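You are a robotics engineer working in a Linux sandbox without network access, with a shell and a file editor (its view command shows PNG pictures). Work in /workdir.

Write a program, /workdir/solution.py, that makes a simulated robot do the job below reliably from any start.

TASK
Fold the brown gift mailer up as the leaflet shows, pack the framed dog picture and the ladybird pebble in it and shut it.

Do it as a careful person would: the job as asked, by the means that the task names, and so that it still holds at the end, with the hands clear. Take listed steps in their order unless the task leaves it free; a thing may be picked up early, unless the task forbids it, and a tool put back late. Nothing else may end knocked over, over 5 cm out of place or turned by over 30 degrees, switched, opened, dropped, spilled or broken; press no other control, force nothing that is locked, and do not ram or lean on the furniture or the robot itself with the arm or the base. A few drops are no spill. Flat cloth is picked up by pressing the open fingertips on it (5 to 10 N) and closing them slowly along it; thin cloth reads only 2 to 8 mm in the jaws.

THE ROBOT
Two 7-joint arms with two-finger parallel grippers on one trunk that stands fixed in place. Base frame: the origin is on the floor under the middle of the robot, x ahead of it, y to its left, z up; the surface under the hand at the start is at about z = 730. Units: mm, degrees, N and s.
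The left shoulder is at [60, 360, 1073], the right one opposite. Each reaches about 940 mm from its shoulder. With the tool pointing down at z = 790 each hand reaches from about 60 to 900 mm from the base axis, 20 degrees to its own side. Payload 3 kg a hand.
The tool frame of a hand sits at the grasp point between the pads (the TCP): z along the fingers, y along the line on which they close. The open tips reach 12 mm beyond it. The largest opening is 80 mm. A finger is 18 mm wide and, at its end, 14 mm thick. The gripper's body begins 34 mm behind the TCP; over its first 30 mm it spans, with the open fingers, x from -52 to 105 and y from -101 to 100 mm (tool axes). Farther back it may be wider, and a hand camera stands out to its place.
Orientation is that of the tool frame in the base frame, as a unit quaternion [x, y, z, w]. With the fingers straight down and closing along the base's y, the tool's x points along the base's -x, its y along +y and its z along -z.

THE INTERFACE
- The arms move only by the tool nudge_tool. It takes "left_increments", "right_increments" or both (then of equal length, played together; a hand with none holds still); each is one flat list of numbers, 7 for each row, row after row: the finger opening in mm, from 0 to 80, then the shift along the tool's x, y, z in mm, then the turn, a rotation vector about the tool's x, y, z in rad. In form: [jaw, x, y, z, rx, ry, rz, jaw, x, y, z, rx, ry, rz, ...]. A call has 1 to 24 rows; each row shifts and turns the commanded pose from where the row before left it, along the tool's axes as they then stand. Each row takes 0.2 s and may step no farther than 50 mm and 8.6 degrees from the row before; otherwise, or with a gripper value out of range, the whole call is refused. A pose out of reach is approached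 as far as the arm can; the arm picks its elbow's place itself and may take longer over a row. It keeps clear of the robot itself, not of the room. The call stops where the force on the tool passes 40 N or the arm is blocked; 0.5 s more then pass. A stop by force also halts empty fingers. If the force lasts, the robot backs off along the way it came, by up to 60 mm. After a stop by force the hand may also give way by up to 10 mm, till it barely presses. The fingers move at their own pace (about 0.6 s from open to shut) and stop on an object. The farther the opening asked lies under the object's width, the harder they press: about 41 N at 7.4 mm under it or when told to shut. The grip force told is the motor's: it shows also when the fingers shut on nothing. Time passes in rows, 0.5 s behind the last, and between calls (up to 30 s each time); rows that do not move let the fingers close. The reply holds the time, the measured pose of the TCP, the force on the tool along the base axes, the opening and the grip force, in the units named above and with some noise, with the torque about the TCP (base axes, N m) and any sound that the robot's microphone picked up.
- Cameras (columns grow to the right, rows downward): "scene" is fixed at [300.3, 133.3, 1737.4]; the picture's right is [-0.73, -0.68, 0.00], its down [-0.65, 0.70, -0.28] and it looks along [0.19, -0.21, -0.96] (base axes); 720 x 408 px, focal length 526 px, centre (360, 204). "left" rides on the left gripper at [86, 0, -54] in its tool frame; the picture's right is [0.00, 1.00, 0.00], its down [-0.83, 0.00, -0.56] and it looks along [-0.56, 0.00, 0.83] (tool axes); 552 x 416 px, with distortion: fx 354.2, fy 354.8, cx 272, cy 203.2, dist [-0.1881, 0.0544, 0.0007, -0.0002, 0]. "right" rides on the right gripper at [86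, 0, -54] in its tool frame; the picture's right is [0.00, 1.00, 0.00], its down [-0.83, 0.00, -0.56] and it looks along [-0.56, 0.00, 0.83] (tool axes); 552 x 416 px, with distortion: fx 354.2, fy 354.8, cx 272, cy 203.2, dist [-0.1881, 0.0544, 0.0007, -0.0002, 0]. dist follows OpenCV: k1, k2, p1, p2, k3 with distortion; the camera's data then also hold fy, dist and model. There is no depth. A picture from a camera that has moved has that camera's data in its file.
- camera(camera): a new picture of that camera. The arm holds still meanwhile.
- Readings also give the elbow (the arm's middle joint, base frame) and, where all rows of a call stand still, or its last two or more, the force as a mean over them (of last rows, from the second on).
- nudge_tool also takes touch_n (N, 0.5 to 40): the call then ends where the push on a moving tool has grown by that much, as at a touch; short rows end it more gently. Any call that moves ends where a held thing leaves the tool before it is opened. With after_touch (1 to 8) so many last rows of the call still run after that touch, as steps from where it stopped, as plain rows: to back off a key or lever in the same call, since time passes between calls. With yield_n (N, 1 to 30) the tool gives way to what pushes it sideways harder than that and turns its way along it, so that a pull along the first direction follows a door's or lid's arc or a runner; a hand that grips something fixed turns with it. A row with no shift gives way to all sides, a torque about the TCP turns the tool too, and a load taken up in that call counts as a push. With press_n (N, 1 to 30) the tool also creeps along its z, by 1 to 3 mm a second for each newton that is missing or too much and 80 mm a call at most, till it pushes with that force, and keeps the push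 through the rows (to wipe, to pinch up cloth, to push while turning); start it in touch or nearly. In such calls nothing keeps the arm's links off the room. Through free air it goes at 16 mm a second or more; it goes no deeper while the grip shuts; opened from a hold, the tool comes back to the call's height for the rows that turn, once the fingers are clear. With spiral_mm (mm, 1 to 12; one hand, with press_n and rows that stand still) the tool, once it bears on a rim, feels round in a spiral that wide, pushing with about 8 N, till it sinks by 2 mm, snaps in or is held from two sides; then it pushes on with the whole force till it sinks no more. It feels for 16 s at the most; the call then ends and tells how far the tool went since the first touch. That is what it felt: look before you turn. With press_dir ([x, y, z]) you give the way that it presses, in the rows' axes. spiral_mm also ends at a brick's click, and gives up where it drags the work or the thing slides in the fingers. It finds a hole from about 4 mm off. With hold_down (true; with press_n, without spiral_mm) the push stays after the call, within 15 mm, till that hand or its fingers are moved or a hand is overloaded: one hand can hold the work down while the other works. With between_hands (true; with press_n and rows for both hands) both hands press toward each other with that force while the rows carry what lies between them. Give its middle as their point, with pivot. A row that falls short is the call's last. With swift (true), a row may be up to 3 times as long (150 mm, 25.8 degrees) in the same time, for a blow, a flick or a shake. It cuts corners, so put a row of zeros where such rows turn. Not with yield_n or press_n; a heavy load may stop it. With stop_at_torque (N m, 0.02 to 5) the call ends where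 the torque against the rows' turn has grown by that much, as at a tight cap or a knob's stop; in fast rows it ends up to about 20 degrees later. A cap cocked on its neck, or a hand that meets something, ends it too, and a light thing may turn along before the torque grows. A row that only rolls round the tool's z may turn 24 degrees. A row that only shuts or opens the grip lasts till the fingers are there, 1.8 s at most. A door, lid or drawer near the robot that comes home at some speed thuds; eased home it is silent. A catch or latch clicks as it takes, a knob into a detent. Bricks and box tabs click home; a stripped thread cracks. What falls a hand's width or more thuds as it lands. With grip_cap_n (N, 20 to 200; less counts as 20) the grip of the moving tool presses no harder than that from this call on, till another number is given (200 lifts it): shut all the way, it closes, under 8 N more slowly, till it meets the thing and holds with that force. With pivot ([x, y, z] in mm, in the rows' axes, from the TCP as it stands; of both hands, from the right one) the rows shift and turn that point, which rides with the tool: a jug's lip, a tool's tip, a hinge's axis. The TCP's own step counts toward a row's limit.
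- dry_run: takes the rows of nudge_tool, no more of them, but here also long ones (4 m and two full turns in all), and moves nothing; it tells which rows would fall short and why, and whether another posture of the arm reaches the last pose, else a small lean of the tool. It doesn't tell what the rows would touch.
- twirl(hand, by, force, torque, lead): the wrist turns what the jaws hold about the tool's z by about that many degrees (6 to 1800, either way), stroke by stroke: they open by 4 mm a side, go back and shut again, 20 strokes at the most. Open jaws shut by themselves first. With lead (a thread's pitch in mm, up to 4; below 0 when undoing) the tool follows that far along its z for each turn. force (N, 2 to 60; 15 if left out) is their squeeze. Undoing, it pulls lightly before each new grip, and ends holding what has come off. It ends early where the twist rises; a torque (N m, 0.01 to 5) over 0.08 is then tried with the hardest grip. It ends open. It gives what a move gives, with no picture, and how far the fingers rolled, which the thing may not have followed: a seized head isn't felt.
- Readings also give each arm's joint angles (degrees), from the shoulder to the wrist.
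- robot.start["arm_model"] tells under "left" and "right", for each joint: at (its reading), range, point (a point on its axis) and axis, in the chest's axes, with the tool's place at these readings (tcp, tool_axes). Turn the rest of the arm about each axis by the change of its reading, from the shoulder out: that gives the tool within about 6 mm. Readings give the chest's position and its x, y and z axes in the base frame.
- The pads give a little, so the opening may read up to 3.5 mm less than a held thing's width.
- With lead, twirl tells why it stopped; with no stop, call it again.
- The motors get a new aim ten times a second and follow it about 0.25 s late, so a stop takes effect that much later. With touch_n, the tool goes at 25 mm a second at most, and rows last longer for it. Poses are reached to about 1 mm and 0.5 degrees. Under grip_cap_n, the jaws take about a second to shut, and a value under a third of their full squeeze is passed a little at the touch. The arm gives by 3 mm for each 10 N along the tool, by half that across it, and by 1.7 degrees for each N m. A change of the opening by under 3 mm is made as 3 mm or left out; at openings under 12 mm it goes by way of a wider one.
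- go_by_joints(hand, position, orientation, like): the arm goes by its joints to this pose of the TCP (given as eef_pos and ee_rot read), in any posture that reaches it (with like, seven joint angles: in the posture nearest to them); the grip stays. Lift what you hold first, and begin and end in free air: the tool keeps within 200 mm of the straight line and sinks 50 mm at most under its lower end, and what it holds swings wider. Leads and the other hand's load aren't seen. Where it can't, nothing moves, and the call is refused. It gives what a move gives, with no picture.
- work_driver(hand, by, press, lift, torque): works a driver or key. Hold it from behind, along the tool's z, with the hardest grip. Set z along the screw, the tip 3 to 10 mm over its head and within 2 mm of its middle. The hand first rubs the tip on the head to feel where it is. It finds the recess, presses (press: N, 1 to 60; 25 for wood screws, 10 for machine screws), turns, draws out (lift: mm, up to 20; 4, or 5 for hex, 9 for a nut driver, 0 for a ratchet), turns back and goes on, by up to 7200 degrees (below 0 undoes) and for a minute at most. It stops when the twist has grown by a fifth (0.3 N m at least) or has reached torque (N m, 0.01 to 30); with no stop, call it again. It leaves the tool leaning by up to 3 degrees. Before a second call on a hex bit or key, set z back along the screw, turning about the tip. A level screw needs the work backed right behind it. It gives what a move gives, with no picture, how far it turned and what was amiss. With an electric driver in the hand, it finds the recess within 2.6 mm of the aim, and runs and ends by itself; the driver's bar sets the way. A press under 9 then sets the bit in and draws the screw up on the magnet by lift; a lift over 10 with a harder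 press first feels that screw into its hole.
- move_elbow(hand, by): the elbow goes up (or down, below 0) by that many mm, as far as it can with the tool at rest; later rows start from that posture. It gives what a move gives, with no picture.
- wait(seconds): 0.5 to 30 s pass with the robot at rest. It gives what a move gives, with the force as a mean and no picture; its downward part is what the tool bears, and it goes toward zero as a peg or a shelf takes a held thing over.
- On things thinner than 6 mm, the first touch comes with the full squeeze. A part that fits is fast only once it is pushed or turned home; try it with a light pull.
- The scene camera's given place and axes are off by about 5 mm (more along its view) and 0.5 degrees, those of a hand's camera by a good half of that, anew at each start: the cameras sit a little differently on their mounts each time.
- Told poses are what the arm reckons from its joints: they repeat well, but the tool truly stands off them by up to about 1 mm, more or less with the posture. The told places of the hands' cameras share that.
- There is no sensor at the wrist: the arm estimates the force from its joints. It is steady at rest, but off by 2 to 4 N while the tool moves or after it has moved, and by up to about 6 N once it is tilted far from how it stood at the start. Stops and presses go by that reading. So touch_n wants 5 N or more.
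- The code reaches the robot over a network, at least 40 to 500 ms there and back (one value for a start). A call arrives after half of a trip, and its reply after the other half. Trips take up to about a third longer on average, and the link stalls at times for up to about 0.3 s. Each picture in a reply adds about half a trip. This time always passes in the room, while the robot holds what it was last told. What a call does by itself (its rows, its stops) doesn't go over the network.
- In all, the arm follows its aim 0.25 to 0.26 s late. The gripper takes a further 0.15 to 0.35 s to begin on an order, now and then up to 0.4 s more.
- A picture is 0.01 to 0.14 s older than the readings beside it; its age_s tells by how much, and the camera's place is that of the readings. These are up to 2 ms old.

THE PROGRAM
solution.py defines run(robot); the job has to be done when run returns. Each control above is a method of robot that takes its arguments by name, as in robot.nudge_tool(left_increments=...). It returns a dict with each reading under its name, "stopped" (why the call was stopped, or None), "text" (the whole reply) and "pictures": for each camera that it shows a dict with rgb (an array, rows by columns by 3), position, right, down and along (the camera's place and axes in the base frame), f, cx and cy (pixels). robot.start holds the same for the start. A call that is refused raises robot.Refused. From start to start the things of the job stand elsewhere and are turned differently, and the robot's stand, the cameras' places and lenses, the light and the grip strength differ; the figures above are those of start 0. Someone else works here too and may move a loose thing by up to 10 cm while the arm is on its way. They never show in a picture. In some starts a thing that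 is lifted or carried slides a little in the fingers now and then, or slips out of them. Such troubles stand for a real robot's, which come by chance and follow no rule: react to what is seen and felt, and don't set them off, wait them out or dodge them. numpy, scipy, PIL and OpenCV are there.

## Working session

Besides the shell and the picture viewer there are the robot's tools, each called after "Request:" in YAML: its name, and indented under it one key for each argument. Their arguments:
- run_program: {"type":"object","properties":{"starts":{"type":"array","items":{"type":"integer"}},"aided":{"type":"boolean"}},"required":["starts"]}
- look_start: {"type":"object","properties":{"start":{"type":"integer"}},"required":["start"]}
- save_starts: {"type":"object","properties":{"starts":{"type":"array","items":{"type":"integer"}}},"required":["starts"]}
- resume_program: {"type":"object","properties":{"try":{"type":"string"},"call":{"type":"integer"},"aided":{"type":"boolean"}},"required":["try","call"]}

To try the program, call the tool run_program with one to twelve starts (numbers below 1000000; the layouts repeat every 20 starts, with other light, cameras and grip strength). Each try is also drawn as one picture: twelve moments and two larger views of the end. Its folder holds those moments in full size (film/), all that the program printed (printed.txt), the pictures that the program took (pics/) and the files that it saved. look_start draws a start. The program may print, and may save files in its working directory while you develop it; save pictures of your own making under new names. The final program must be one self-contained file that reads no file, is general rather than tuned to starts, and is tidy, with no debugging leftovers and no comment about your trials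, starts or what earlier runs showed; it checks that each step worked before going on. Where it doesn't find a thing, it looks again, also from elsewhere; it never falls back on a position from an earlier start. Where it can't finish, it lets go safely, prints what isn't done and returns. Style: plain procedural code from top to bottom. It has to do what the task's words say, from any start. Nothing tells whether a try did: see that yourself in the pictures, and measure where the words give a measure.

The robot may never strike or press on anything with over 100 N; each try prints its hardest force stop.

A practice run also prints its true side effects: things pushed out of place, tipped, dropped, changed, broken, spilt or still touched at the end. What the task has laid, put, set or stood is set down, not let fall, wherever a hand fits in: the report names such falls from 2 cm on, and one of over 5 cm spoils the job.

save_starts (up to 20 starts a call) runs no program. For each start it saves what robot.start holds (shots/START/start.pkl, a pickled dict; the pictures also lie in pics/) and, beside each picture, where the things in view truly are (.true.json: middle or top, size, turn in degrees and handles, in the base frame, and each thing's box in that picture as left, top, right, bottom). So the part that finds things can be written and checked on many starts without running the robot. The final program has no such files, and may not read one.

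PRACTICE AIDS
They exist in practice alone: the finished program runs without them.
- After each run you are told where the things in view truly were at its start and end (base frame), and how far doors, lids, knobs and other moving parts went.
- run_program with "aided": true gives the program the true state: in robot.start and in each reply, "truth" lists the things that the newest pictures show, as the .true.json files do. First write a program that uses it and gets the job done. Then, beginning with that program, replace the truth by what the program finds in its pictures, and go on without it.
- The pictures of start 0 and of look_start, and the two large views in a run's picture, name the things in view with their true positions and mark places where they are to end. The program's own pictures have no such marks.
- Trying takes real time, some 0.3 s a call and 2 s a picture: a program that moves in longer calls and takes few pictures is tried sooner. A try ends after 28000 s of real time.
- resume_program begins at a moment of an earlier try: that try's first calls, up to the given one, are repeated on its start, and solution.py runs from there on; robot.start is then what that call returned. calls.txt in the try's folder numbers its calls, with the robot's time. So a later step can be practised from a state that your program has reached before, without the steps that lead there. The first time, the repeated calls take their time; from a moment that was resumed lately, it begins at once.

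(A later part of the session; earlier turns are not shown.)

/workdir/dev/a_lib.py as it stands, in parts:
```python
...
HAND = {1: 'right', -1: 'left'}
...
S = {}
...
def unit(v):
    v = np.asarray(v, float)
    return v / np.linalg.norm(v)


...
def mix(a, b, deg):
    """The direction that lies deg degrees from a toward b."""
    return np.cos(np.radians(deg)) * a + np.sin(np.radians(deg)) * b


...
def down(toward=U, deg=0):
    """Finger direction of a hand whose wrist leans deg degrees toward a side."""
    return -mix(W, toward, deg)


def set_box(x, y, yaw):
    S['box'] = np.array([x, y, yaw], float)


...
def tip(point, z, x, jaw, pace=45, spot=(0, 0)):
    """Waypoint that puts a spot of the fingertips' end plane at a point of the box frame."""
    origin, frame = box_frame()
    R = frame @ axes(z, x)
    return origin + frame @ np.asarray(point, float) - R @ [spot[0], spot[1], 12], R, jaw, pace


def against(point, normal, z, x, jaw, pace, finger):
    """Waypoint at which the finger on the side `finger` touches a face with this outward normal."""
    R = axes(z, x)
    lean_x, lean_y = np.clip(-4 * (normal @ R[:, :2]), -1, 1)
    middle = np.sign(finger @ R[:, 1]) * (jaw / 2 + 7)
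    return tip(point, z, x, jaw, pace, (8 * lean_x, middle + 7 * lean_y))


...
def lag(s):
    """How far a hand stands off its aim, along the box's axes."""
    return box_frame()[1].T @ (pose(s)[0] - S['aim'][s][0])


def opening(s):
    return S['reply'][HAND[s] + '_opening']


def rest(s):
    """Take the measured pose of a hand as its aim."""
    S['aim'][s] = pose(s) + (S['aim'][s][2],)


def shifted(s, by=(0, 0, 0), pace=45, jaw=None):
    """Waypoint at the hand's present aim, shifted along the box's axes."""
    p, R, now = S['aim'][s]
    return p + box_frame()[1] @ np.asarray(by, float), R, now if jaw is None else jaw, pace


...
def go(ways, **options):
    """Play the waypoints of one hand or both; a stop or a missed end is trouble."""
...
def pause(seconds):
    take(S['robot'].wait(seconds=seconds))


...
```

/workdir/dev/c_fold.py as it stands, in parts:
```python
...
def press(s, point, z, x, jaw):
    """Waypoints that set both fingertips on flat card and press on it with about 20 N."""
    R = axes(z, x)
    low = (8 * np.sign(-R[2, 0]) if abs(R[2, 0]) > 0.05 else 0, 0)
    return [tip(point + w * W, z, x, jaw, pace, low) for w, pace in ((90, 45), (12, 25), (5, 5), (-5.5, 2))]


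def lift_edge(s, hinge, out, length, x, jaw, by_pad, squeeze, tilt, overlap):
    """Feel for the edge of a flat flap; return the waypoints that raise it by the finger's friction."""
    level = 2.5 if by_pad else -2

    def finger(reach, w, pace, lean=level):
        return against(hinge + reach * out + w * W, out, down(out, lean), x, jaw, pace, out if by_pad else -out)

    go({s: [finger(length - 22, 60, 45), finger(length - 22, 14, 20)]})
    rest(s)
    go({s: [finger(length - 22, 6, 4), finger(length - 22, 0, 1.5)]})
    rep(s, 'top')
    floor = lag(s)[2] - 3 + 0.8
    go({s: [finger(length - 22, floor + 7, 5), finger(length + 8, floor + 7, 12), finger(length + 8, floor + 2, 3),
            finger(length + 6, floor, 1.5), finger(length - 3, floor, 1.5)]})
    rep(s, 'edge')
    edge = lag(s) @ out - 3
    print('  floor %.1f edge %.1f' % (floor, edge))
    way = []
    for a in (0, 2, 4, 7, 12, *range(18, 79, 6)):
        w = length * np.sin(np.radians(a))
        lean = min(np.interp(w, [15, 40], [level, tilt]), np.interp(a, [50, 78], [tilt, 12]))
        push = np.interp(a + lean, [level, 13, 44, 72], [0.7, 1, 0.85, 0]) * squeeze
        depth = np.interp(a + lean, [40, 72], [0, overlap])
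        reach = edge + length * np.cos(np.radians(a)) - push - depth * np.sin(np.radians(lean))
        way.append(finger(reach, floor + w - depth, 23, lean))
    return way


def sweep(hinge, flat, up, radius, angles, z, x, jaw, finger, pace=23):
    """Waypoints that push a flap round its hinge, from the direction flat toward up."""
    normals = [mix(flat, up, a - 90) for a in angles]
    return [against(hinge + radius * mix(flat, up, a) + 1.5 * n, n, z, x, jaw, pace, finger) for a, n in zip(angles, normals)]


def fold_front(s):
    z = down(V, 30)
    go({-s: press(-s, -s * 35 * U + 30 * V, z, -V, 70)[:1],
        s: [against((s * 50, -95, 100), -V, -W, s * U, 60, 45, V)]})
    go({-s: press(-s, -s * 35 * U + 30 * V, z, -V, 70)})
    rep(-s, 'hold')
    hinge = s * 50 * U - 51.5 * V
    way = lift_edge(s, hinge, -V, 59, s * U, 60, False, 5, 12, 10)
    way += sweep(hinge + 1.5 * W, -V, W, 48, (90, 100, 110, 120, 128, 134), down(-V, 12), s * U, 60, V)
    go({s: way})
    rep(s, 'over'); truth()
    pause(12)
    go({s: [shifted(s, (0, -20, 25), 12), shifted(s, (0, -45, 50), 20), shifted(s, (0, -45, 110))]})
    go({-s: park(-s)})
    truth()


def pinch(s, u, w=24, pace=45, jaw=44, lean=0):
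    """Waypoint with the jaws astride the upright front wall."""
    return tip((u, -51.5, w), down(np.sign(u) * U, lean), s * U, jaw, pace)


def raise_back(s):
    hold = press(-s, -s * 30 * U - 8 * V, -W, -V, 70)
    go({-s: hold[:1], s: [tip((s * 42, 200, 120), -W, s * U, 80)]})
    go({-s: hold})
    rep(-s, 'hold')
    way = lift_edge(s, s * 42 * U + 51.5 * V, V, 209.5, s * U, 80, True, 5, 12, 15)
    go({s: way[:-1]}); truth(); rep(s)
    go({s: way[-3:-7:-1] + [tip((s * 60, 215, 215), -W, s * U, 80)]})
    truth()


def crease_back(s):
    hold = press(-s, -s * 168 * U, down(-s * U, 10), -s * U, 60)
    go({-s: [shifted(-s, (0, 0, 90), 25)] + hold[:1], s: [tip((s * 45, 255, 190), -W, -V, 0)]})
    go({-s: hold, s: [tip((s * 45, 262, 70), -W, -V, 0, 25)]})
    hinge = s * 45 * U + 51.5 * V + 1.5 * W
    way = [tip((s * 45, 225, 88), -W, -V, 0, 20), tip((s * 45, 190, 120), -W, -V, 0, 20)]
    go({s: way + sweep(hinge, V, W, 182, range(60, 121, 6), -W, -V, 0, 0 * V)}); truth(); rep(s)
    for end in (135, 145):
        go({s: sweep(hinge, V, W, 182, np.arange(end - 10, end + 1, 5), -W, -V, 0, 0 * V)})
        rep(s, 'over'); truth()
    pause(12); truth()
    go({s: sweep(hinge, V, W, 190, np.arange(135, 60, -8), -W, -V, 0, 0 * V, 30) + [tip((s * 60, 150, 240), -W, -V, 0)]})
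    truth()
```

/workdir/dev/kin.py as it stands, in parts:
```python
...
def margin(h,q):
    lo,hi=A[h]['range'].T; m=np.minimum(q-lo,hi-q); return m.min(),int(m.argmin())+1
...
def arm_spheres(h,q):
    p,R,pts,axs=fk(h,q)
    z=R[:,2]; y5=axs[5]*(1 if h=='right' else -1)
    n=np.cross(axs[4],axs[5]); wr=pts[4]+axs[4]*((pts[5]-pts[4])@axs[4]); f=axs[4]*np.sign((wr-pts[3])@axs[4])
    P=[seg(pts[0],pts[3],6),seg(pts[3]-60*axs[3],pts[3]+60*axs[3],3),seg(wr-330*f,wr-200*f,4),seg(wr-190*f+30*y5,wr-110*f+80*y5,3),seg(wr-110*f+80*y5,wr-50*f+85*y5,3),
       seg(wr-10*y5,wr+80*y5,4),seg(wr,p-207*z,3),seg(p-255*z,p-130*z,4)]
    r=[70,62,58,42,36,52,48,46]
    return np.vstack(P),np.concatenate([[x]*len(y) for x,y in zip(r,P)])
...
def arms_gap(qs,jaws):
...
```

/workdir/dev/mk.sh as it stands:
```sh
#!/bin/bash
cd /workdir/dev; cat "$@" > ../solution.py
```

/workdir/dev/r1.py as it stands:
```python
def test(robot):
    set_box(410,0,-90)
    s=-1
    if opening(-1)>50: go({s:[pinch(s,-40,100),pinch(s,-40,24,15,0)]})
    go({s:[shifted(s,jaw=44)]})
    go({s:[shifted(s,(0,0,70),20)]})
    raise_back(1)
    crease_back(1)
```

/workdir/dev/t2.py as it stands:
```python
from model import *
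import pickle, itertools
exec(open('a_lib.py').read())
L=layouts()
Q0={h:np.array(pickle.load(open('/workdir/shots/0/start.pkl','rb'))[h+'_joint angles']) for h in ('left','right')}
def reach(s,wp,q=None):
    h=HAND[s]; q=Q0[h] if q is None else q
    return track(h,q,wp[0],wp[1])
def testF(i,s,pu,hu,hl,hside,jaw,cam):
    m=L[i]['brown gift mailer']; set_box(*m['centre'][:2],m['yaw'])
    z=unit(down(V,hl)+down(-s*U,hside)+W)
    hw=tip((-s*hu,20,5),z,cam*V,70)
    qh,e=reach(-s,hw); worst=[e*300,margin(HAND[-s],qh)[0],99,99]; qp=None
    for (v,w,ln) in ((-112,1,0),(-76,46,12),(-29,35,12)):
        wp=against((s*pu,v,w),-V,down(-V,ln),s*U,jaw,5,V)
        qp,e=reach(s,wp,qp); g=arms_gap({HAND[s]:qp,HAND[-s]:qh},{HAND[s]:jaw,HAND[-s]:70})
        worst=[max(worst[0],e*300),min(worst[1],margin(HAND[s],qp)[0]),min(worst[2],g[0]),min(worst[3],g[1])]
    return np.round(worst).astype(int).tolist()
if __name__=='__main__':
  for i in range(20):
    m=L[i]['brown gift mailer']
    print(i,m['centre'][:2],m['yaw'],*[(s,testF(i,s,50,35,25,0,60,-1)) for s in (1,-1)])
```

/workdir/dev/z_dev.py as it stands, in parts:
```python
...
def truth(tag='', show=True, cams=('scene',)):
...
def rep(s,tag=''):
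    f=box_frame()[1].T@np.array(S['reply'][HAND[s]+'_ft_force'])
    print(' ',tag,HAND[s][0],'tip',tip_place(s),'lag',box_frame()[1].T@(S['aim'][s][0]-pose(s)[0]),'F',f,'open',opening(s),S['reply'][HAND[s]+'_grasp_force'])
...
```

```bash
cd /workdir/dev; cat > t4.py <<'EOF'
from t2 import *
def testB(x,y,yaw,hu,hv,lf,ls,hj,pu=42,s=1):
    set_box(x,y,yaw)
    z=unit(down(-V,lf)+down(-s*U,ls)+W)
    qh,e=reach(-s,tip((-s*hu,hv,3),z,-V,hj)); worst=[e*300,margin(HAND[-s],qh)[0],99,99,99]; qp=None
    for a,ln in ((0,2),(30,12),(60,12)):
        wp=against((s*pu,51.5+209*np.cos(np.radians(a)),209*np.sin(np.radians(a))),V,down(V,ln),s*U,80,5,V)
        qp,e=reach(s,wp,qp); g=arms_gap({HAND[s]:qp,HAND[-s]:qh},{HAND[s]:80,HAND[-s]:hj})
        worst=[max(worst[0],e*300),min(worst[1],margin(HAND[-s],qh)[0]),min(worst[2],margin(HAND[s],qp)[0]),min(worst[3],g[0]),min(worst[4],g[1])]
    return np.round(worst).astype(int).tolist()
for x in (380,480):
  for yaw in (-90,-105,-115,-125):
    print(x,yaw,[testB(x,0,yaw,*p) for p in ((30,-8,0,0,70),(10,-8,0,15,0),(45,-8,10,0,70))])
EOF
python3 t4.py
```

```text
380 -90 [[0, 32, 53, 37, 16], [0, 28, 53, 59, 56], [0, 29, 53, 77, 57]]
380 -105 [[0, 33, 46, 40, 16], [0, 31, 46, 73, 56], [0, 29, 46, 81, 57]]
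380 -115 [[0, 33, 41, 40, 16], [0, 32, 41, 79, 56], [0, 29, 41, 81, 57]]
380 -125 [[0, 34, 36, 40, 16], [0, 34, 36, 79, 56], [0, 29, 36, 81, 57]]
480 -90 [[0, 46, 40, 31, 16], [0, 39, 40, 51, 56], [0, 39, 40, 71, 57]]
480 -105 [[0, 47, 47, 40, 16], [0, 45, 47, 65, 56], [0, 37, 47, 81, 57]]
480 -115 [[0, 48, 52, 40, 16], [0, 47, 52, 77, 56], [0, 37, 52, 81, 57]]
480 -125 [[0, 49, 54, 40, 16], [0, 49, 54, 79, 56], [0, 37, 54, 81, 57]]
```

```bash
cd /workdir/dev; sed -i 's/press(-s, -s \* 30 \* U - 8 \* V, -W, -V, 70)/press(-s, -s * 45 * U - 5 * V, down(-V, 10), -V, 70)/; s/go({s: way\[:-1\]}); truth(); rep(s)/go({s: way[:-2]}); truth(); rep(s); jq()/; s/way\[-3:-7:-1\]/way[-4:-8:-1]/; s/    pause(12); truth()/    jq(); pause(12); truth()/' c_fold.py; cat >> z_dev.py <<'EOF'
def jq(): print('  q',*[np.round(S['reply'][HAND[s]+'_joint angles']).astype(int) for s in (-1,1)])
EOF
./mk.sh a_lib.py c_fold.py z_dev.py r1.py;ARMS=70 python3 fake.py 13; sed -i 's/    with contextlib.redirect_stdout(io.StringIO()): G\[.run.\](r)/    out=io.StringIO()\n    with contextlib.redirect_stdout(out): G["run"](r)\n    print(*[l for l in out.getvalue().split("\\n") if l.startswith(("  q","TROUBLE"))],sep="\\n")/' fake.py; python3 fake.py 13 2>/dev/null
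```

```text
calls 16 {'left': array([  2.,  28.,  18., 153., -15.,  -4., -57.]), 'right': array([ 27.,  12.,   4., 117.,  -1.,  51.,  32.])}
  q [ 54  31 -13 142 -22   0  65] [ 11  17  23 119   0  55 -56]
  q [  2  28  18 153 -15  -4 -57] [ 38   4  12 155  -2  22  52]
calls 16 {'left': array([  2.,  28.,  18., 153., -15.,  -4., -57.]), 'right': array([ 27.,  12.,   4., 117.,  -1.,  51.,  32.])}call 4 ['run:276', 'test:290', 'raise_back:233'] {'arms': (45, 11, '')}
call 5 ['run:276', 'test:290', 'raise_back:234'] {'arms': (45, 1, '')}
call 6 ['run:276', 'test:290', 'raise_back:236'] {'arms': (51, 5, '')}
call 7 ['run:276', 'test:290', 'raise_back:236'] {'arms': (49, 7, '')}
call 8 ['run:276', 'test:290', 'raise_back:236'] {'arms': (49, 1, '')}
call 9 ['run:276', 'test:290', 'raise_back:237'] {'arms': (58, 14, '')}
call 10 ['run:276', 'test:290', 'raise_back:238'] {'arms': (67, 1, '')}
```

Request:
resume_program:
  try: "016_start13"
  call: 16
  aided: true

```text
start 13: the program ran to its end; ended at 81 s after 19 calls; force stops 0; side effects: gift box left inner is still touched; picture: runs/020_start13/film.png
truly, at the start (base frame, mm): brown gift mailer middle [452.0, -41.0, 731.0], turned -94.0 degrees; framed dog picture middle [523.0, -290.0, 738.0], turned -141.0 degrees; brown gift mailer inside top [456.0, -41.0, 733.0], turned -94.0 degrees; ladybird pebble middle [536.0, 242.0, 740.0], turned -96.0 degrees; brown gift mailer right inner wall middle [438.0, -218.0, 731.0], turned to -0.0 degrees (shut 90.0, open 0.0); brown gift mailer left lid wing middle [619.0, 40.0, 731.0], turned to 0.0 degrees (shut 90.0, open 0.0); brown gift mailer right wall top middle [441.0, -187.0, 731.0], turned to -0.0 degrees (shut 90.0, open 0.0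); brown gift mailer left back ear middle [539.0, 55.0, 731.0], turned to 0.0 degrees (shut 90.0, open 0.0); brown gift mailer right outer wall middle [443.0, -154.0, 731.0], turned to -0.0 degrees (shut 90.0, open 0.0); brown gift mailer right back ear middle [523.0, -149.0, 731.0], turned to 0.0 degrees (shut 90.0, open 0.0); brown gift mailer left inner wall middle [465.0, 136.0, 731.0], turned to -0.0 degrees (shut 90.0, open 0.0); brown gift mailer left wall top middle [463.0, 104.0, 731.0], turned to -0.0 degrees (shut 90.0, open 0.0); brown gift mailer left outer wall middle [460.0, 72.0, 731.0], turned to -0.0 degrees (shut 90.0, open 0.0); brown gift mailer right lid wing middle [605.0, -146.0, 731.0], turned to 0.0 degrees (shut 90.0, open 0.0); brown gift mailer right front ear middle [365.0, -137.0, 731.0], turned to -0.0 degrees (shut 90.0, open 0.0); mailer leaflet middle [871.0, 3.0, 863.0], turned -89.0 degrees
truly, at the end (base frame, mm): brown gift mailer middle [410.0, 1.0, 732.0], turned -90.0 degrees; framed dog picture middle [523.0, -290.0, 738.0], turned -141.0 degrees; brown gift mailer inside top [414.0, 1.0, 733.0], turned -90.0 degrees; ladybird pebble middle [536.0, 242.0, 740.0], turned -96.0 degrees; brown gift mailer left wall top middle [410.0, 147.0, 731.0], turned to -0.5 degrees (shut 90.0, open 0.0); brown gift mailer left inner wall middle [410.0, 179.0, 731.0], turned to 0.5 degrees (shut 90.0, open 0.0); brown gift mailer left outer wall middle [410.0, 114.0, 731.0], turned to -0.0 degrees (shut 90.0, open 0.0); brown gift mailer left front ear middle [351.0, 104.0, 759.0], turned to 0.0 degrees (shut 90.0, open 0.0); brown gift mailer left back ear middle [490.0, 103.0, 732.0], turned to 0.1 degrees (shut 90.0, open 0.0); brown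 gift mailer front wall middle [351.0, 1.0, 760.0], turned to 75.2 degrees (shut 90.0, open 0.0); brown gift mailer right front ear middle [350.0, -101.0, 759.0], turned to 0.0 degrees (shut 90.0, open 0.0); brown gift mailer right outer wall middle [409.0, -112.0, 732.0], turned to 0.1 degrees (shut 90.0, open 0.0); brown gift mailer left lid wing middle [571.0, 94.0, 732.0], turned to 0.0 degrees (shut 90.0, open 0.0); brown gift mailer back wall middle [491.0, 1.0, 732.0], turned to 0.5 degrees (shut 90.0, open 0.0); brown gift mailer right wall top middle [409.0, -145.0, 732.0], turned to -0.0 degrees (shut 90.0, open 0.0); brown gift mailer right inner wall middle [409.0, -177.0, 732.0], turned to -0.0 degrees (shut 90.0, open 0.0)
truly, parts that move: brown gift mailer right inner wall turns from 90 (shut) to 0 (open) degrees: -0 at the start, -0 to -0 on the way, -0 at the end; brown gift mailer left lid wing turns from 90 (shut) to 0 (open) degrees: 0 at the start, 0 to 0 on the way, 0 at the end; brown gift mailer right wall top turns from 90 (shut) to 0 (open) degrees: -0 at the start, -0 to -0 on the way, -0 at the end; brown gift mailer left back ear turns from 90 (shut) to 0 (open) degrees: 0 at the start, 0 to 0.1 on the way, 0.1 at the end; brown gift mailer right outer wall turns from 90 (shut) to 0 (open) degrees: -0 at the start, -0 to 0.1 on the way, 0.1 at the end; brown gift mailer right back ear turns from 90 (shut) to 0 (open) degrees: 0 at the start, 0 to 0.1 on the way, 0.1 at the end; brown gift mailer left inner wall turns from 90 (shut) to 0 (open) degrees: -0 at the start, -0 to 0.5 on the way, 0.5 at the end; brown gift mailer left wall top turns from 90 (shut) to 0 (open) degrees: -0 at the start, -0.5 to -0 on the way, -0.5 at the end
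  hold l tip [-44.5   3.4   4.7] lag [-0.5 -0.5 -8.8] F [-3.6 -2.1 22.1] open 69.5 0.1
  top r tip [ 42.1 199.5   4.7] lag [-0.1 -0.3 -3. ] F [-0.  -3.2  6.9] open 79.4 0.1
  edge r tip [ 43.3 222.4   3.3] lag [-1.3 -4.2 -0.8] F [ 0.7  8.8 -0.3] open 80.0 0.4
  floor 0.8 edge 1.2
   T ([409.0, 1.0, 731.0], -90.0, 0) front=75
   r tip [ 43.3  95.9 185. ] lag [-1.3 -0.2  0.5] F [ 0.2 -0.3 -0.9] open 80.0 0.1
  q [ 62  30 -15 143  11   1  38] [  9  18  25 118  -1  56 -56]
   T ([409.0, 1.0, 731.0], -90.0, 0) front=75
   T ([410.0, 1.0, 732.0], -90.0, 0) front=75
   r tip [ 46.  -29.7 159.7] lag [-1.  -0.5  0.2] F [-0.7 -0.6 -1.4] open 0.0 24.1
  over r tip [ 45.9 -67.9 131.4] lag [-0.9 -0.2 -0.1] F [-1.3 -1.3  0.1] open 0.0 24.0
   T ([410.0, 1.0, 732.0], -90.0, 0) front=75
TROUBLE the right hand fell short ['test:291', 'crease_back:250']
['right hand out of reach, approached as far as the arm can: row 2 (row 2: the arm would meet the other arm; short by 11.0 mm and 0.0 degrees)']
   r tip [ 46.2 -70.8 127.9] lag [0. 0. 0.] F [-0.4 -1.6 -0.5] open 0.0 23.5
[34.1, 1.6, 14.1, 152.7, -0.4, 25.8, 48.5]
   l tip [-159.7    0.1    4.7] lag [0. 0. 0.] F [ 0.6 -4.3 20.8] open 59.8 0.1
[10.1, 25.7, 21.2, 152.2, 32.6, -1.3, -93.7]
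   T ([410.0, 1.0, 732.0], -90.0, 0) front=75
```

```bash
cd /workdir/dev; python3 - <<'EOF'
from model import *
def show(ql,qr,jl,jr):
    qs={'left':np.array(ql,float),'right':np.array(qr,float)}
    a,b=arm_spheres('left',qs['left']),arm_spheres('right',qs['right'])
    D=np.linalg.norm(a[0][:,None]-b[0],axis=2)-a[1][:,None]-b[1]
    i,j=np.unravel_index(D.argmin(),D.shape); print(D.min().round(),i,j,a[0][i].round(),b[0][j].round(),arms_gap(qs,{'left':jl,'right':jr}))
show([10.1,25.7,21.2,152.2,32.6,-1.3,-93.7],[34.1,1.6,14.1,152.7,-0.4,25.8,48.5],60,0)
show([62,30,-15,143,11,1,38],[9,18,25,118,-1,56,-56],70,80)
EOF
```

```text
64.0 22 29 [327. 112. 965.] [ 339.  -46. 1000.] (np.float64(29.959073147526965), np.float64(94.9684752278595))
86.0 26 22 [ 369.   46. 1001.] [ 441.  -30. 1152.] (np.float64(62.413619875804144), np.float64(39.24208453123403))
```

```bash
cd /workdir/dev; python3 - <<'EOF'
s=open('c_fold.py').read()
a=s.index('def lift_edge'); b=s.index('def sweep')
s=s[:a]+'''def lift_edge(s, hinge, out, length, x, jaw, squeeze, tilt, overlap):
    """Feel for the edge of a flat flap; return the waypoints that raise it by the finger's friction."""
    def finger(reach, w, pace, lean=-2):
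        return against(hinge + reach * out + w * W, out, down(out, lean), x, jaw, pace, -out)

    go({s: [finger(length - 30, 60, 45), finger(length - 30, 14, 20)]})
    rest(s)
    go({s: [finger(length - 30, 6, 4), finger(length - 30, 0, 1.5)]})
    rep(s, 'top')
    floor = lag(s)[2] - 3
    go({s: [finger(length - 30, floor + 8, 5), finger(length + 8, floor + 8, 14), finger(length + 8, floor + 3, 3),
            finger(length + 6, floor + 0.7, 1.5), finger(length - 3, floor + 0.7, 1.5)]})
    rep(s, 'edge')
    edge = lag(s) @ out - 3
    print('  floor %.1f edge %.1f' % (floor, edge))
    way = [finger(length + edge - 0.5 * squeeze, floor - 0.6, 2)]
    for a in (0, 1, 3, 7, 12, *range(18, 79, 6)):
        w = length * np.sin(np.radians(a))
        lean = np.interp(w, [15, 40], [-2, tilt])
        push = np.interp(a + lean, [-2, 13, 44, 72], [0.8, 1, 0.85, 0]) * squeeze
        depth = np.interp(a + lean, [40, 72], [0, overlap])
        reach = edge + length * np.cos(np.radians(a)) - push - depth * np.sin(np.radians(lean))
        way.append(finger(reach, floor - 0.3 + w - depth, 23, lean))
    return way


'''+s[b:]
s=s.replace("59, s * U, 60, False, 5, 12, 10)","59, s * U, 60, 5, 12, 10)")
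s=s.replace("209.5, s * U, 80, True, 5, 12, 15)","209.5, s * U, 0, 5, 8, 12)")
s=s.replace("tip((s * 42, 200, 120), -W, s * U, 80)","tip((s * 42, 240, 120), -W, s * U, 0)").replace("tip((s * 60, 215, 215), -W, s * U, 80)","tip((s * 60, 255, 190), -W, s * U, 0)")
a=s.index('def crease_back')
s=s[:a]+'''def crease_back(s):
    hold = press(-s, -s * 168 * U, down(-s * U, 10), -s * U, 60)
    go({-s: [shifted(-s, (0, 0, 90), 25)] + hold[:1], s: [tip((s * 90, 262, 190), -W, -V, 80)]})
    go({-s: hold, s: [tip((s * 90, 262, 70), -W, -V, 80, 25)]})
    hinge = s * 43 * U + 51.5 * V + 1.5 * W
    way = [tip((s * 90, 225, 88), -W, -V, 80, 20), tip((s * 90, 190, 120), -W, -V, 80, 20)]
    go({s: way + sweep(hinge, V, W, 182, range(60, 121, 6), -W, -V, 80, -s * U)}); truth(); rep(s)
    for end in (135, 145):
        go({s: sweep(hinge, V, W, 182, np.arange(end - 10, end + 1, 5), -W, -V, 80, -s * U)})
        rep(s, 'over'); truth()
    jq(); pause(12); truth()
    go({s: sweep(hinge, V, W, 190, np.arange(135, 60, -8), -W, -V, 80, -s * U, 30) + [tip((s * 90, 150, 240), -W, -V, 80)]})
    truth()


'''
open('c_fold.py','w').write(s)
EOF
./mk.sh a_lib.py c_fold.py z_dev.py r1.py;ARMS=60 python3 fake.py 13
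```

```text
  q [ 54  31 -13 142 -22   0  65] [ 12  23  21 112  -5  53 -55]
  q [  2  28  18 153 -15  -4 -57] [ 35   0  11 161   0  20  46]
calls 16 {'left': array([  2.,  28.,  18., 153., -15.,  -4., -57.]), 'right': array([ 26.,   9.,   2., 121.,  -1.,  50.,  29.])}
```

Request:
resume_program:
  try: "016_start13"
  call: 16
  aided: true

```text
start 13: the program ran to its end; ended at 99 s after 23 calls; force stops 0; side effects: gift box left inner is still touched; picture: runs/021_start13/film.png
truly, at the start (base frame, mm): brown gift mailer middle [452.0, -41.0, 731.0], turned -94.0 degrees; framed dog picture middle [523.0, -290.0, 738.0], turned -141.0 degrees; brown gift mailer inside top [456.0, -41.0, 733.0], turned -94.0 degrees; ladybird pebble middle [536.0, 242.0, 740.0], turned -96.0 degrees; brown gift mailer right inner wall middle [438.0, -218.0, 731.0], turned to -0.0 degrees (shut 90.0, open 0.0); brown gift mailer left lid wing middle [619.0, 40.0, 731.0], turned to 0.0 degrees (shut 90.0, open 0.0); brown gift mailer right wall top middle [441.0, -187.0, 731.0], turned to -0.0 degrees (shut 90.0, open 0.0); brown gift mailer left back ear middle [539.0, 55.0, 731.0], turned to 0.0 degrees (shut 90.0, open 0.0); brown gift mailer right outer wall middle [443.0, -154.0, 731.0], turned to -0.0 degrees (shut 90.0, open 0.0); brown gift mailer right back ear middle [523.0, -149.0, 731.0], turned to 0.0 degrees (shut 90.0, open 0.0); brown gift mailer left inner wall middle [465.0, 136.0, 731.0], turned to -0.0 degrees (shut 90.0, open 0.0); brown gift mailer left wall top middle [463.0, 104.0, 731.0], turned to -0.0 degrees (shut 90.0, open 0.0); brown gift mailer left outer wall middle [460.0, 72.0, 731.0], turned to -0.0 degrees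 (shut 90.0, open 0.0); brown gift mailer right lid wing middle [605.0, -146.0, 731.0], turned to 0.0 degrees (shut 90.0, open 0.0); brown gift mailer right front ear middle [365.0, -137.0, 731.0], turned to -0.0 degrees (shut 90.0, open 0.0); mailer leaflet middle [871.0, 3.0, 863.0], turned -89.0 degrees
truly, at the end (base frame, mm): brown gift mailer middle [409.0, 1.0, 732.0], turned -90.0 degrees; framed dog picture middle [523.0, -290.0, 738.0], turned -141.0 degrees; brown gift mailer inside top [413.0, 1.0, 733.0], turned -90.0 degrees; ladybird pebble middle [536.0, 242.0, 740.0], turned -96.0 degrees; brown gift mailer left wall top middle [410.0, 147.0, 731.0], turned to -0.6 degrees (shut 90.0, open 0.0); brown gift mailer left inner wall middle [410.0, 179.0, 731.0], turned to 0.7 degrees (shut 90.0, open 0.0); brown gift mailer left outer wall middle [410.0, 114.0, 732.0], turned to -0.0 degrees (shut 90.0, open 0.0); brown gift mailer left front ear middle [351.0, 104.0, 759.0], turned to 0.0 degrees (shut 90.0, open 0.0); brown gift mailer left back ear middle [489.0, 103.0, 732.0], turned to 0.1 degrees (shut 90.0, open 0.0); brown gift mailer front wall middle [350.0, 1.0, 760.0], turned to 75.2 degrees (shut 90.0, open 0.0); brown gift mailer left lid wing middle [570.0, 94.0, 735.0], turned to 0.0 degrees (shut 90.0, open 0.0); brown gift mailer back wall middle [491.0, 1.0, 732.0], turned to -0.0 degrees (shut 90.0, open 0.0); brown gift mailer lid middle [570.0, 0.0, 735.0], turned to 3.8 degrees (shut 90.0, open 0.0); brown gift mailer right lid wing middle [570.0, -93.0, 735.0], turned to 0.1 degrees (shut 90.0, open 0.0); brown gift mailer right back ear middle [489.0, -102.0, 732.0], turned to 0.1 degrees (shut 90.0, open 0.0); brown gift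 mailer tuck flap middle [645.0, 0.0, 740.0], turned to 0.2 degrees (shut 90.0, open 0.0)
truly, parts that move: brown gift mailer right inner wall turns from 90 (shut) to 0 (open) degrees: -0 at the start, -0 to -0 on the way, -0 at the end; brown gift mailer left lid wing turns from 90 (shut) to 0 (open) degrees: 0 at the start, 0 to 0 on the way, 0 at the end; brown gift mailer right wall top turns from 90 (shut) to 0 (open) degrees: -0 at the start, -0 to -0 on the way, -0 at the end; brown gift mailer left back ear turns from 90 (shut) to 0 (open) degrees: 0 at the start, 0 to 0.1 on the way, 0.1 at the end; brown gift mailer right outer wall turns from 90 (shut) to 0 (open) degrees: -0 at the start, -0 to 0.1 on the way, 0.1 at the end; brown gift mailer right back ear turns from 90 (shut) to 0 (open) degrees: 0 at the start, 0 to 0.1 on the way, 0.1 at the end; brown gift mailer left inner wall turns from 90 (shut) to 0 (open) degrees: -0 at the start, -0 to 0.7 on the way, 0.7 at the end; brown gift mailer left wall top turns from 90 (shut) to 0 (open) degrees: -0 at the start, -0.6 to -0 on the way, -0.6 at the end
  hold l tip [-44.4   3.4   4.7] lag [-0.6 -0.6 -8.8] F [-2.2 -0.9 21.3] open 69.8 0.2
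  top r tip [ 42.2 244.8   3.3] lag [-0.2  0.2 -2.8] F [-0.5 -1.9  5.6] open 0.0 23.9
  edge r tip [ 43.6 275.3   2.6] lag [-1.6 -3.2 -1.6] F [0.4 7.  0.8] open 0.0 23.8
  floor -0.2 edge 0.2
   T ([409.0, 1.0, 731.0], -90.0, 0) front=75 lid=4
   r tip [ 42.1 150.1 177.7] lag [-0.1 -1.  -0.8] F [-0.3 -1.5  0.6] open 0.0 24.1
  q [ 62  30 -15 143  11   1  38] [ 10  24  23 111  -6  54 -55]
   T ([409.0, 1.0, 731.0], -90.0, 0) front=75 lid=4
   T ([409.0, 1.0, 732.0], -90.0, 0) front=75
   r tip [ 89.8 -29.2 161.2] lag [ 0.2 -1.  -1.3] F [-0.6 -1.1  0.4] open 79.9 0.0
  over r tip [ 90.3 -67.3 132.8] lag [-0.3 -0.8 -1.5] F [-1.7 -1.6 -1.2] open 79.9 0.0
   T ([409.0, 1.0, 732.0], -90.0, 0) front=75
  over r tip [ 89.9 -87.6 108.4] lag [ 0.1 -1.1 -1.3] F [-0.8 -2.9 -0.3] open 79.9 0.1
   T ([409.0, 1.0, 732.0], -90.0, 0) front=75
  q [ 10  26  21 152  32  -1 -93] [ 32  -1  14 160   1  20  45]
   T ([409.0, 1.0, 732.0], -90.0, 0) front=75
   T ([409.0, 1.0, 732.0], -90.0, 0) front=75 lid=4
```

```bash
cd /workdir/dev; cat > r2.py <<'EOF'
def test(robot):
    set_box(410,0,-90)
    s=1
    for z,x,lab in ((-W,-V,'flat'),(down(U,15),-V,'yedge'),(down(U,30),-U,'xedge')):
        spot={'flat':(0,0),'yedge':(0,-14),'xedge':(-8,0)}[lab]
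        go({s:[tip((60,170,60),z,x,0),tip((60,170,14),z,x,0,20,spot)]}); rest(s); rep(s,lab)
        go({s:[tip((60,170,5),z,x,0,4,spot),tip((60,170,-2),z,x,0,1.5,spot)]}); rep(s)
        for d in (14,-28):
            go({s:[shifted(s,(0,d,0),2)]}); rep(s,d)
        go({s:[shifted(s,(0,6,0),2),shifted(s,(0,6,30),10)]})
    truth()
EOF
./mk.sh a_lib.py c_fold.py z_dev.py r2.py; cat ../runs/00[3-9]*/printed.txt | grep -i "outer\|inner" | head -20
```

```text
  T ([452.0, -42.0, 731.0], -94.0, 0) {'Router wall': 0.7, 'Rwall top': 0.7}
  T ([452.0, -42.0, 731.0], -94.0, 0) {'Rinner wall': 8.2, 'Router wall': 7.7, 'Rwall top': 8.7}
  T ([452.0, -42.0, 731.0], -94.0, 0) {'Rinner wall': 11.2, 'Router wall': 20.1, 'Rwall top': 12.1}
  T ([452.0, -42.0, 731.0], -94.0, 0) {'Rinner wall': 9.7, 'Router wall': 36.6, 'Rwall top': 10.6}
  T ([452.0, -42.0, 731.0], -94.0, 0) {'Router wall': 10.8}
  T ([452.0, -42.0, 731.0], -94.0, 0) {'Router wall': 10.8}
  T ([454.0, -39.0, 743.0], -93.0, 8) {'back wall': 1.4, 'front wall': 7.8, 'Lback ear': 7.5, 'Lfront ear': 7.0, 'Llid wing': 3.5, 'Louter wall': 8.2}
('outer', 0, 3, array([ 0.7, -3.3, -1.5])) right tip [  59.8 -121.3    0.3] F [ 1.2 -2.3  3.1] open 0.0
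('outer', 0, 5, array([-0.3, -1.4,  0.1])) right tip [  60.2 -119.8    0.5] F [ 0.3 -1.4  0.4] open 0.0
('outer', 5, 4, array([-1.5, -2. , -0.4])) right tip [  60.4 -134.4    1.6] F [-1.5 -2.  -0.4] open 0.0
('inner', -3, 3, array([-0.9, -1.2,  0. ])) right tip [  59.9 -132.5   23.1] F [-1.3 -0.9  0.9] open 80.0
('inner', -3, 5, array([-1.2, -0.8,  0.8])) right tip [  59.9 -132.6   23.1] F [-1.3 -0.8  0.8] open 80.0
```

Request:
resume_program:
  try: "016_start13"
  call: 16
  aided: true

```text
start 13: the program ran to its end; ended at 51 s after 4 calls; force stops 1, the hardest at 40 N; side effects: gift box front is still touched; gift box lid is still touched; gift box right dust is still touched; picture: runs/022_start13/film.png
truly, at the start (base frame, mm): brown gift mailer middle [452.0, -41.0, 731.0], turned -94.0 degrees; framed dog picture middle [523.0, -290.0, 738.0], turned -141.0 degrees; brown gift mailer inside top [456.0, -41.0, 733.0], turned -94.0 degrees; ladybird pebble middle [536.0, 242.0, 740.0], turned -96.0 degrees; brown gift mailer right inner wall middle [438.0, -218.0, 731.0], turned to -0.0 degrees (shut 90.0, open 0.0); brown gift mailer left lid wing middle [619.0, 40.0, 731.0], turned to 0.0 degrees (shut 90.0, open 0.0); brown gift mailer right wall top middle [441.0, -187.0, 731.0], turned to -0.0 degrees (shut 90.0, open 0.0); brown gift mailer left back ear middle [539.0, 55.0, 731.0], turned to 0.0 degrees (shut 90.0, open 0.0); brown gift mailer right outer wall middle [443.0, -154.0, 731.0], turned to -0.0 degrees (shut 90.0, open 0.0); brown gift mailer right back ear middle [523.0, -149.0, 731.0], turned to 0.0 degrees (shut 90.0, open 0.0); brown gift mailer left inner wall middle [465.0, 136.0, 731.0],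 turned to -0.0 degrees (shut 90.0, open 0.0); brown gift mailer left wall top middle [463.0, 104.0, 731.0], turned to -0.0 degrees (shut 90.0, open 0.0); brown gift mailer left outer wall middle [460.0, 72.0, 731.0], turned to -0.0 degrees (shut 90.0, open 0.0); brown gift mailer right lid wing middle [605.0, -146.0, 731.0], turned to 0.0 degrees (shut 90.0, open 0.0); brown gift mailer right front ear middle [365.0, -137.0, 731.0], turned to -0.0 degrees (shut 90.0, open 0.0); mailer leaflet middle [871.0, 3.0, 863.0], turned -89.0 degrees
truly, at the end (base frame, mm): brown gift mailer middle [413.0, 1.0, 732.0], turned -89.0 degrees; framed dog picture middle [523.0, -290.0, 738.0], turned -141.0 degrees; brown gift mailer inside top [417.0, 1.0, 734.0], turned -89.0 degrees; ladybird pebble middle [536.0, 242.0, 740.0], turned -96.0 degrees; brown gift mailer right lid wing middle [574.0, -91.0, 732.0], turned to 0.1 degrees (shut 90.0, open 0.0); brown gift mailer front wall middle [361.0, 0.0, 762.0], turned to 88.3 degrees (shut 90.0, open 0.0); brown gift mailer left front ear middle [360.0, 103.0, 761.0], turned to 0.0 degrees (shut 90.0, open 0.0); brown gift mailer lid middle [573.0, 2.0, 731.0], turned to 0.1 degrees (shut 90.0, open 0.0); brown gift mailer tuck flap middle [649.0, 3.0, 732.0], turned to 0.2 degrees (shut 90.0, open 0.0); brown gift mailer left outer wall middle [412.0, 114.0, 733.0], turned to 0.3 degrees (shut 90.0, open 0.0); brown gift mailer right back ear middle [493.0, -101.0, 732.0], turned to 0.1 degrees (shut 90.0, open 0.0); brown gift mailer back wall middle [494.0, 2.0, 732.0], turned to 0.8 degrees (shut 90.0, open 0.0); brown gift mailer left wall top middle [411.0, 147.0, 733.0], turned to -0.0 degrees (shut 90.0, open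 0.0); brown gift mailer right front ear middle [362.0, -102.0, 761.0], turned to 0.0 degrees (shut 90.0, open 0.0); brown gift mailer left back ear middle [491.0, 104.0, 732.0], turned to 0.1 degrees (shut 90.0, open 0.0); brown gift mailer left inner wall middle [411.0, 179.0, 733.0], turned to -0.0 degrees (shut 90.0, open 0.0)
truly, parts that move: brown gift mailer right inner wall turns from 90 (shut) to 0 (open) degrees: -0 at the start, -0 to -0 on the way, -0 at the end; brown gift mailer left lid wing turns from 90 (shut) to 0 (open) degrees: 0 at the start, 0 to 0 on the way, 0 at the end; brown gift mailer right wall top turns from 90 (shut) to 0 (open) degrees: -0 at the start, -0 to -0 on the way, -0 at the end; brown gift mailer left back ear turns from 90 (shut) to 0 (open) degrees: 0 at the start, 0 to 0.1 on the way, 0.1 at the end; brown gift mailer right outer wall turns from 90 (shut) to 0 (open) degrees: -0 at the start, -0 to 0.1 on the way, 0.1 at the end; brown gift mailer right back ear turns from 90 (shut) to 0 (open) degrees: 0 at the start, 0 to 0.1 on the way, 0.1 at the end; brown gift mailer left inner wall turns from 90 (shut) to 0 (open) degrees: -0 at the start, -0 to -0 on the way, -0 at the end; brown gift mailer left wall top turns from 90 (shut) to 0 (open) degrees: -0 at the start, -0 to -0 on the way, -0 at the end
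  flat r tip [ 60.  170.2  15. ] lag [0. 0. 0.] F [-2.1 -1.5 -0.1] open 0.0 23.1
   r tip [ 60.3 170.2   3.3] lag [-0.3 -0.2 -5.3] F [ 2.9 -5.1 12.6] open 0.0 23.0
TROUBLE stopped in row 7 (right hand): the force on the tool passed its limit at 40 N (the readings are from after the stop); the commanded pose is now the measured one ['test:290']
[]
   r tip [ 57.8 179.3   3.3] lag [0. 0. 0.] F [-0.6 -1.8 -0.9] open 9.8 0.0
[20.8, 42.0, 8.4, 110.8, -11.8, 28.1, 37.4]
   l tip [-39.8 -49.3  25.5] lag [0. 0. 0.] F [1.9 1.4 0. ] open 2.8 30.1
[51.9, 22.2, -3.7, 146.8, 5.9, 10.6, -47.0]
   T ([413.0, 1.0, 732.0], -89.0, 1) front=88
```

```bash
cd /workdir/dev; python3 - <<'EOF'
s=open('c_fold.py').read()
a=s.index('def pinch(')
s=s[:a]+'''def pinch(s, jaw=0, pace=45, up=0, lean=0, u=45):
    """Waypoint with the jaws astride the upright front wall, which is raised by up and leans forward."""
    z = down(-V, lean)
    return tip(s * u * U - 51.5 * V + (1.5 + up) * W - 22.5 * z, z, s * U, jaw, pace)


def under_tuck(s, a, pace=25, aside=0):
    """Waypoint with a slanting finger under the side of the tuck flap, the back wall raised by a degrees."""
    z = down(s * U, np.interp(a, [45, 100], [40, 15]))
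    point = 51.5 * V + 1.5 * W + np.interp(a, [40, 90], [190, 178]) * mix(V, W, a) + 1.5 * mix(V, W, a - 90)
    point += s * (np.interp(a, [45, 90], [61, 48]) + aside) * U - np.interp(a, [40, 90], [21, 0]) * W
    return tip(point + 14 * V, z, -s * U, 0, pace)


def fold_back(s):
    go({-s: [pinch(-s, 0, 10, 80, 15)], s: [under_tuck(s, 40, 45, 50), under_tuck(s, 10, 25, 35)]})
    truth('lifted')
    go({s: [under_tuck(s, 10, 12)]})
    go({-s: [pinch(-s, 0, 10, 0.5), pinch(-s, 44)]})
    truth('rests'); rep(s)
    hold = press(-s, -s * 45 * U - 5 * V, down(-V, 10), -V, 70)
    go({-s: [pinch(-s, 44, 20, 70)] + hold})
    truth('held'); jq()
    go({s: [under_tuck(s, a) for a in range(15, 66, 5)]})
    truth('65'); rep(s)
    go({s: [under_tuck(s, a) for a in (55, 45, 35, 25)]})
    truth('25')
    hold = press(-s, -s * 168 * U, down(-s * U, 10), -s * U, 60)
    go({-s: [shifted(-s, (0, 0, 90), 25)] + hold})
    go({s: [under_tuck(s, a) for a in range(30, 121, 6)]}); truth(); rep(s)
    for end in (135, 145):
        go({s: [under_tuck(s, a) for a in range(end - 10, end + 1, 5)]})
        rep(s, 'over'); truth()
    jq(); pause(12); truth()
    go({s: [under_tuck(s, a, 30) for a in range(135, 60, -8)] + [under_tuck(s, 62, 30, 60)]})
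    truth()


'''
open('c_fold.py','w').write(s)
EOF
cat > r1.py <<'EOF'
def test(robot):
    set_box(410,0,-90)
    s=-1
    if opening(-1)>50: go({s:[pinch(s,44,up=80,u=40),pinch(s,0,u=40)]})
    pinch.__defaults__=(0,45,0,0,40)
    fold_back(1)
EOF
./mk.sh a_lib.py c_fold.py z_dev.py r1.py;ARMS=60 python3 fake.py 13
```

```text
  q [ 55  31 -13 142 -20   0  64] [ 10  49  12 100  59  34  56]
  q [  2  28  18 153 -13  -4 -58] [ 35   5  18 157  49  10  95]
calls 14 {'left': array([  2.,  28.,  18., 153., -13.,  -4., -58.]), 'right': array([ 14.,  16.,   7., 129.,  54.,  35.,  65.])}
```

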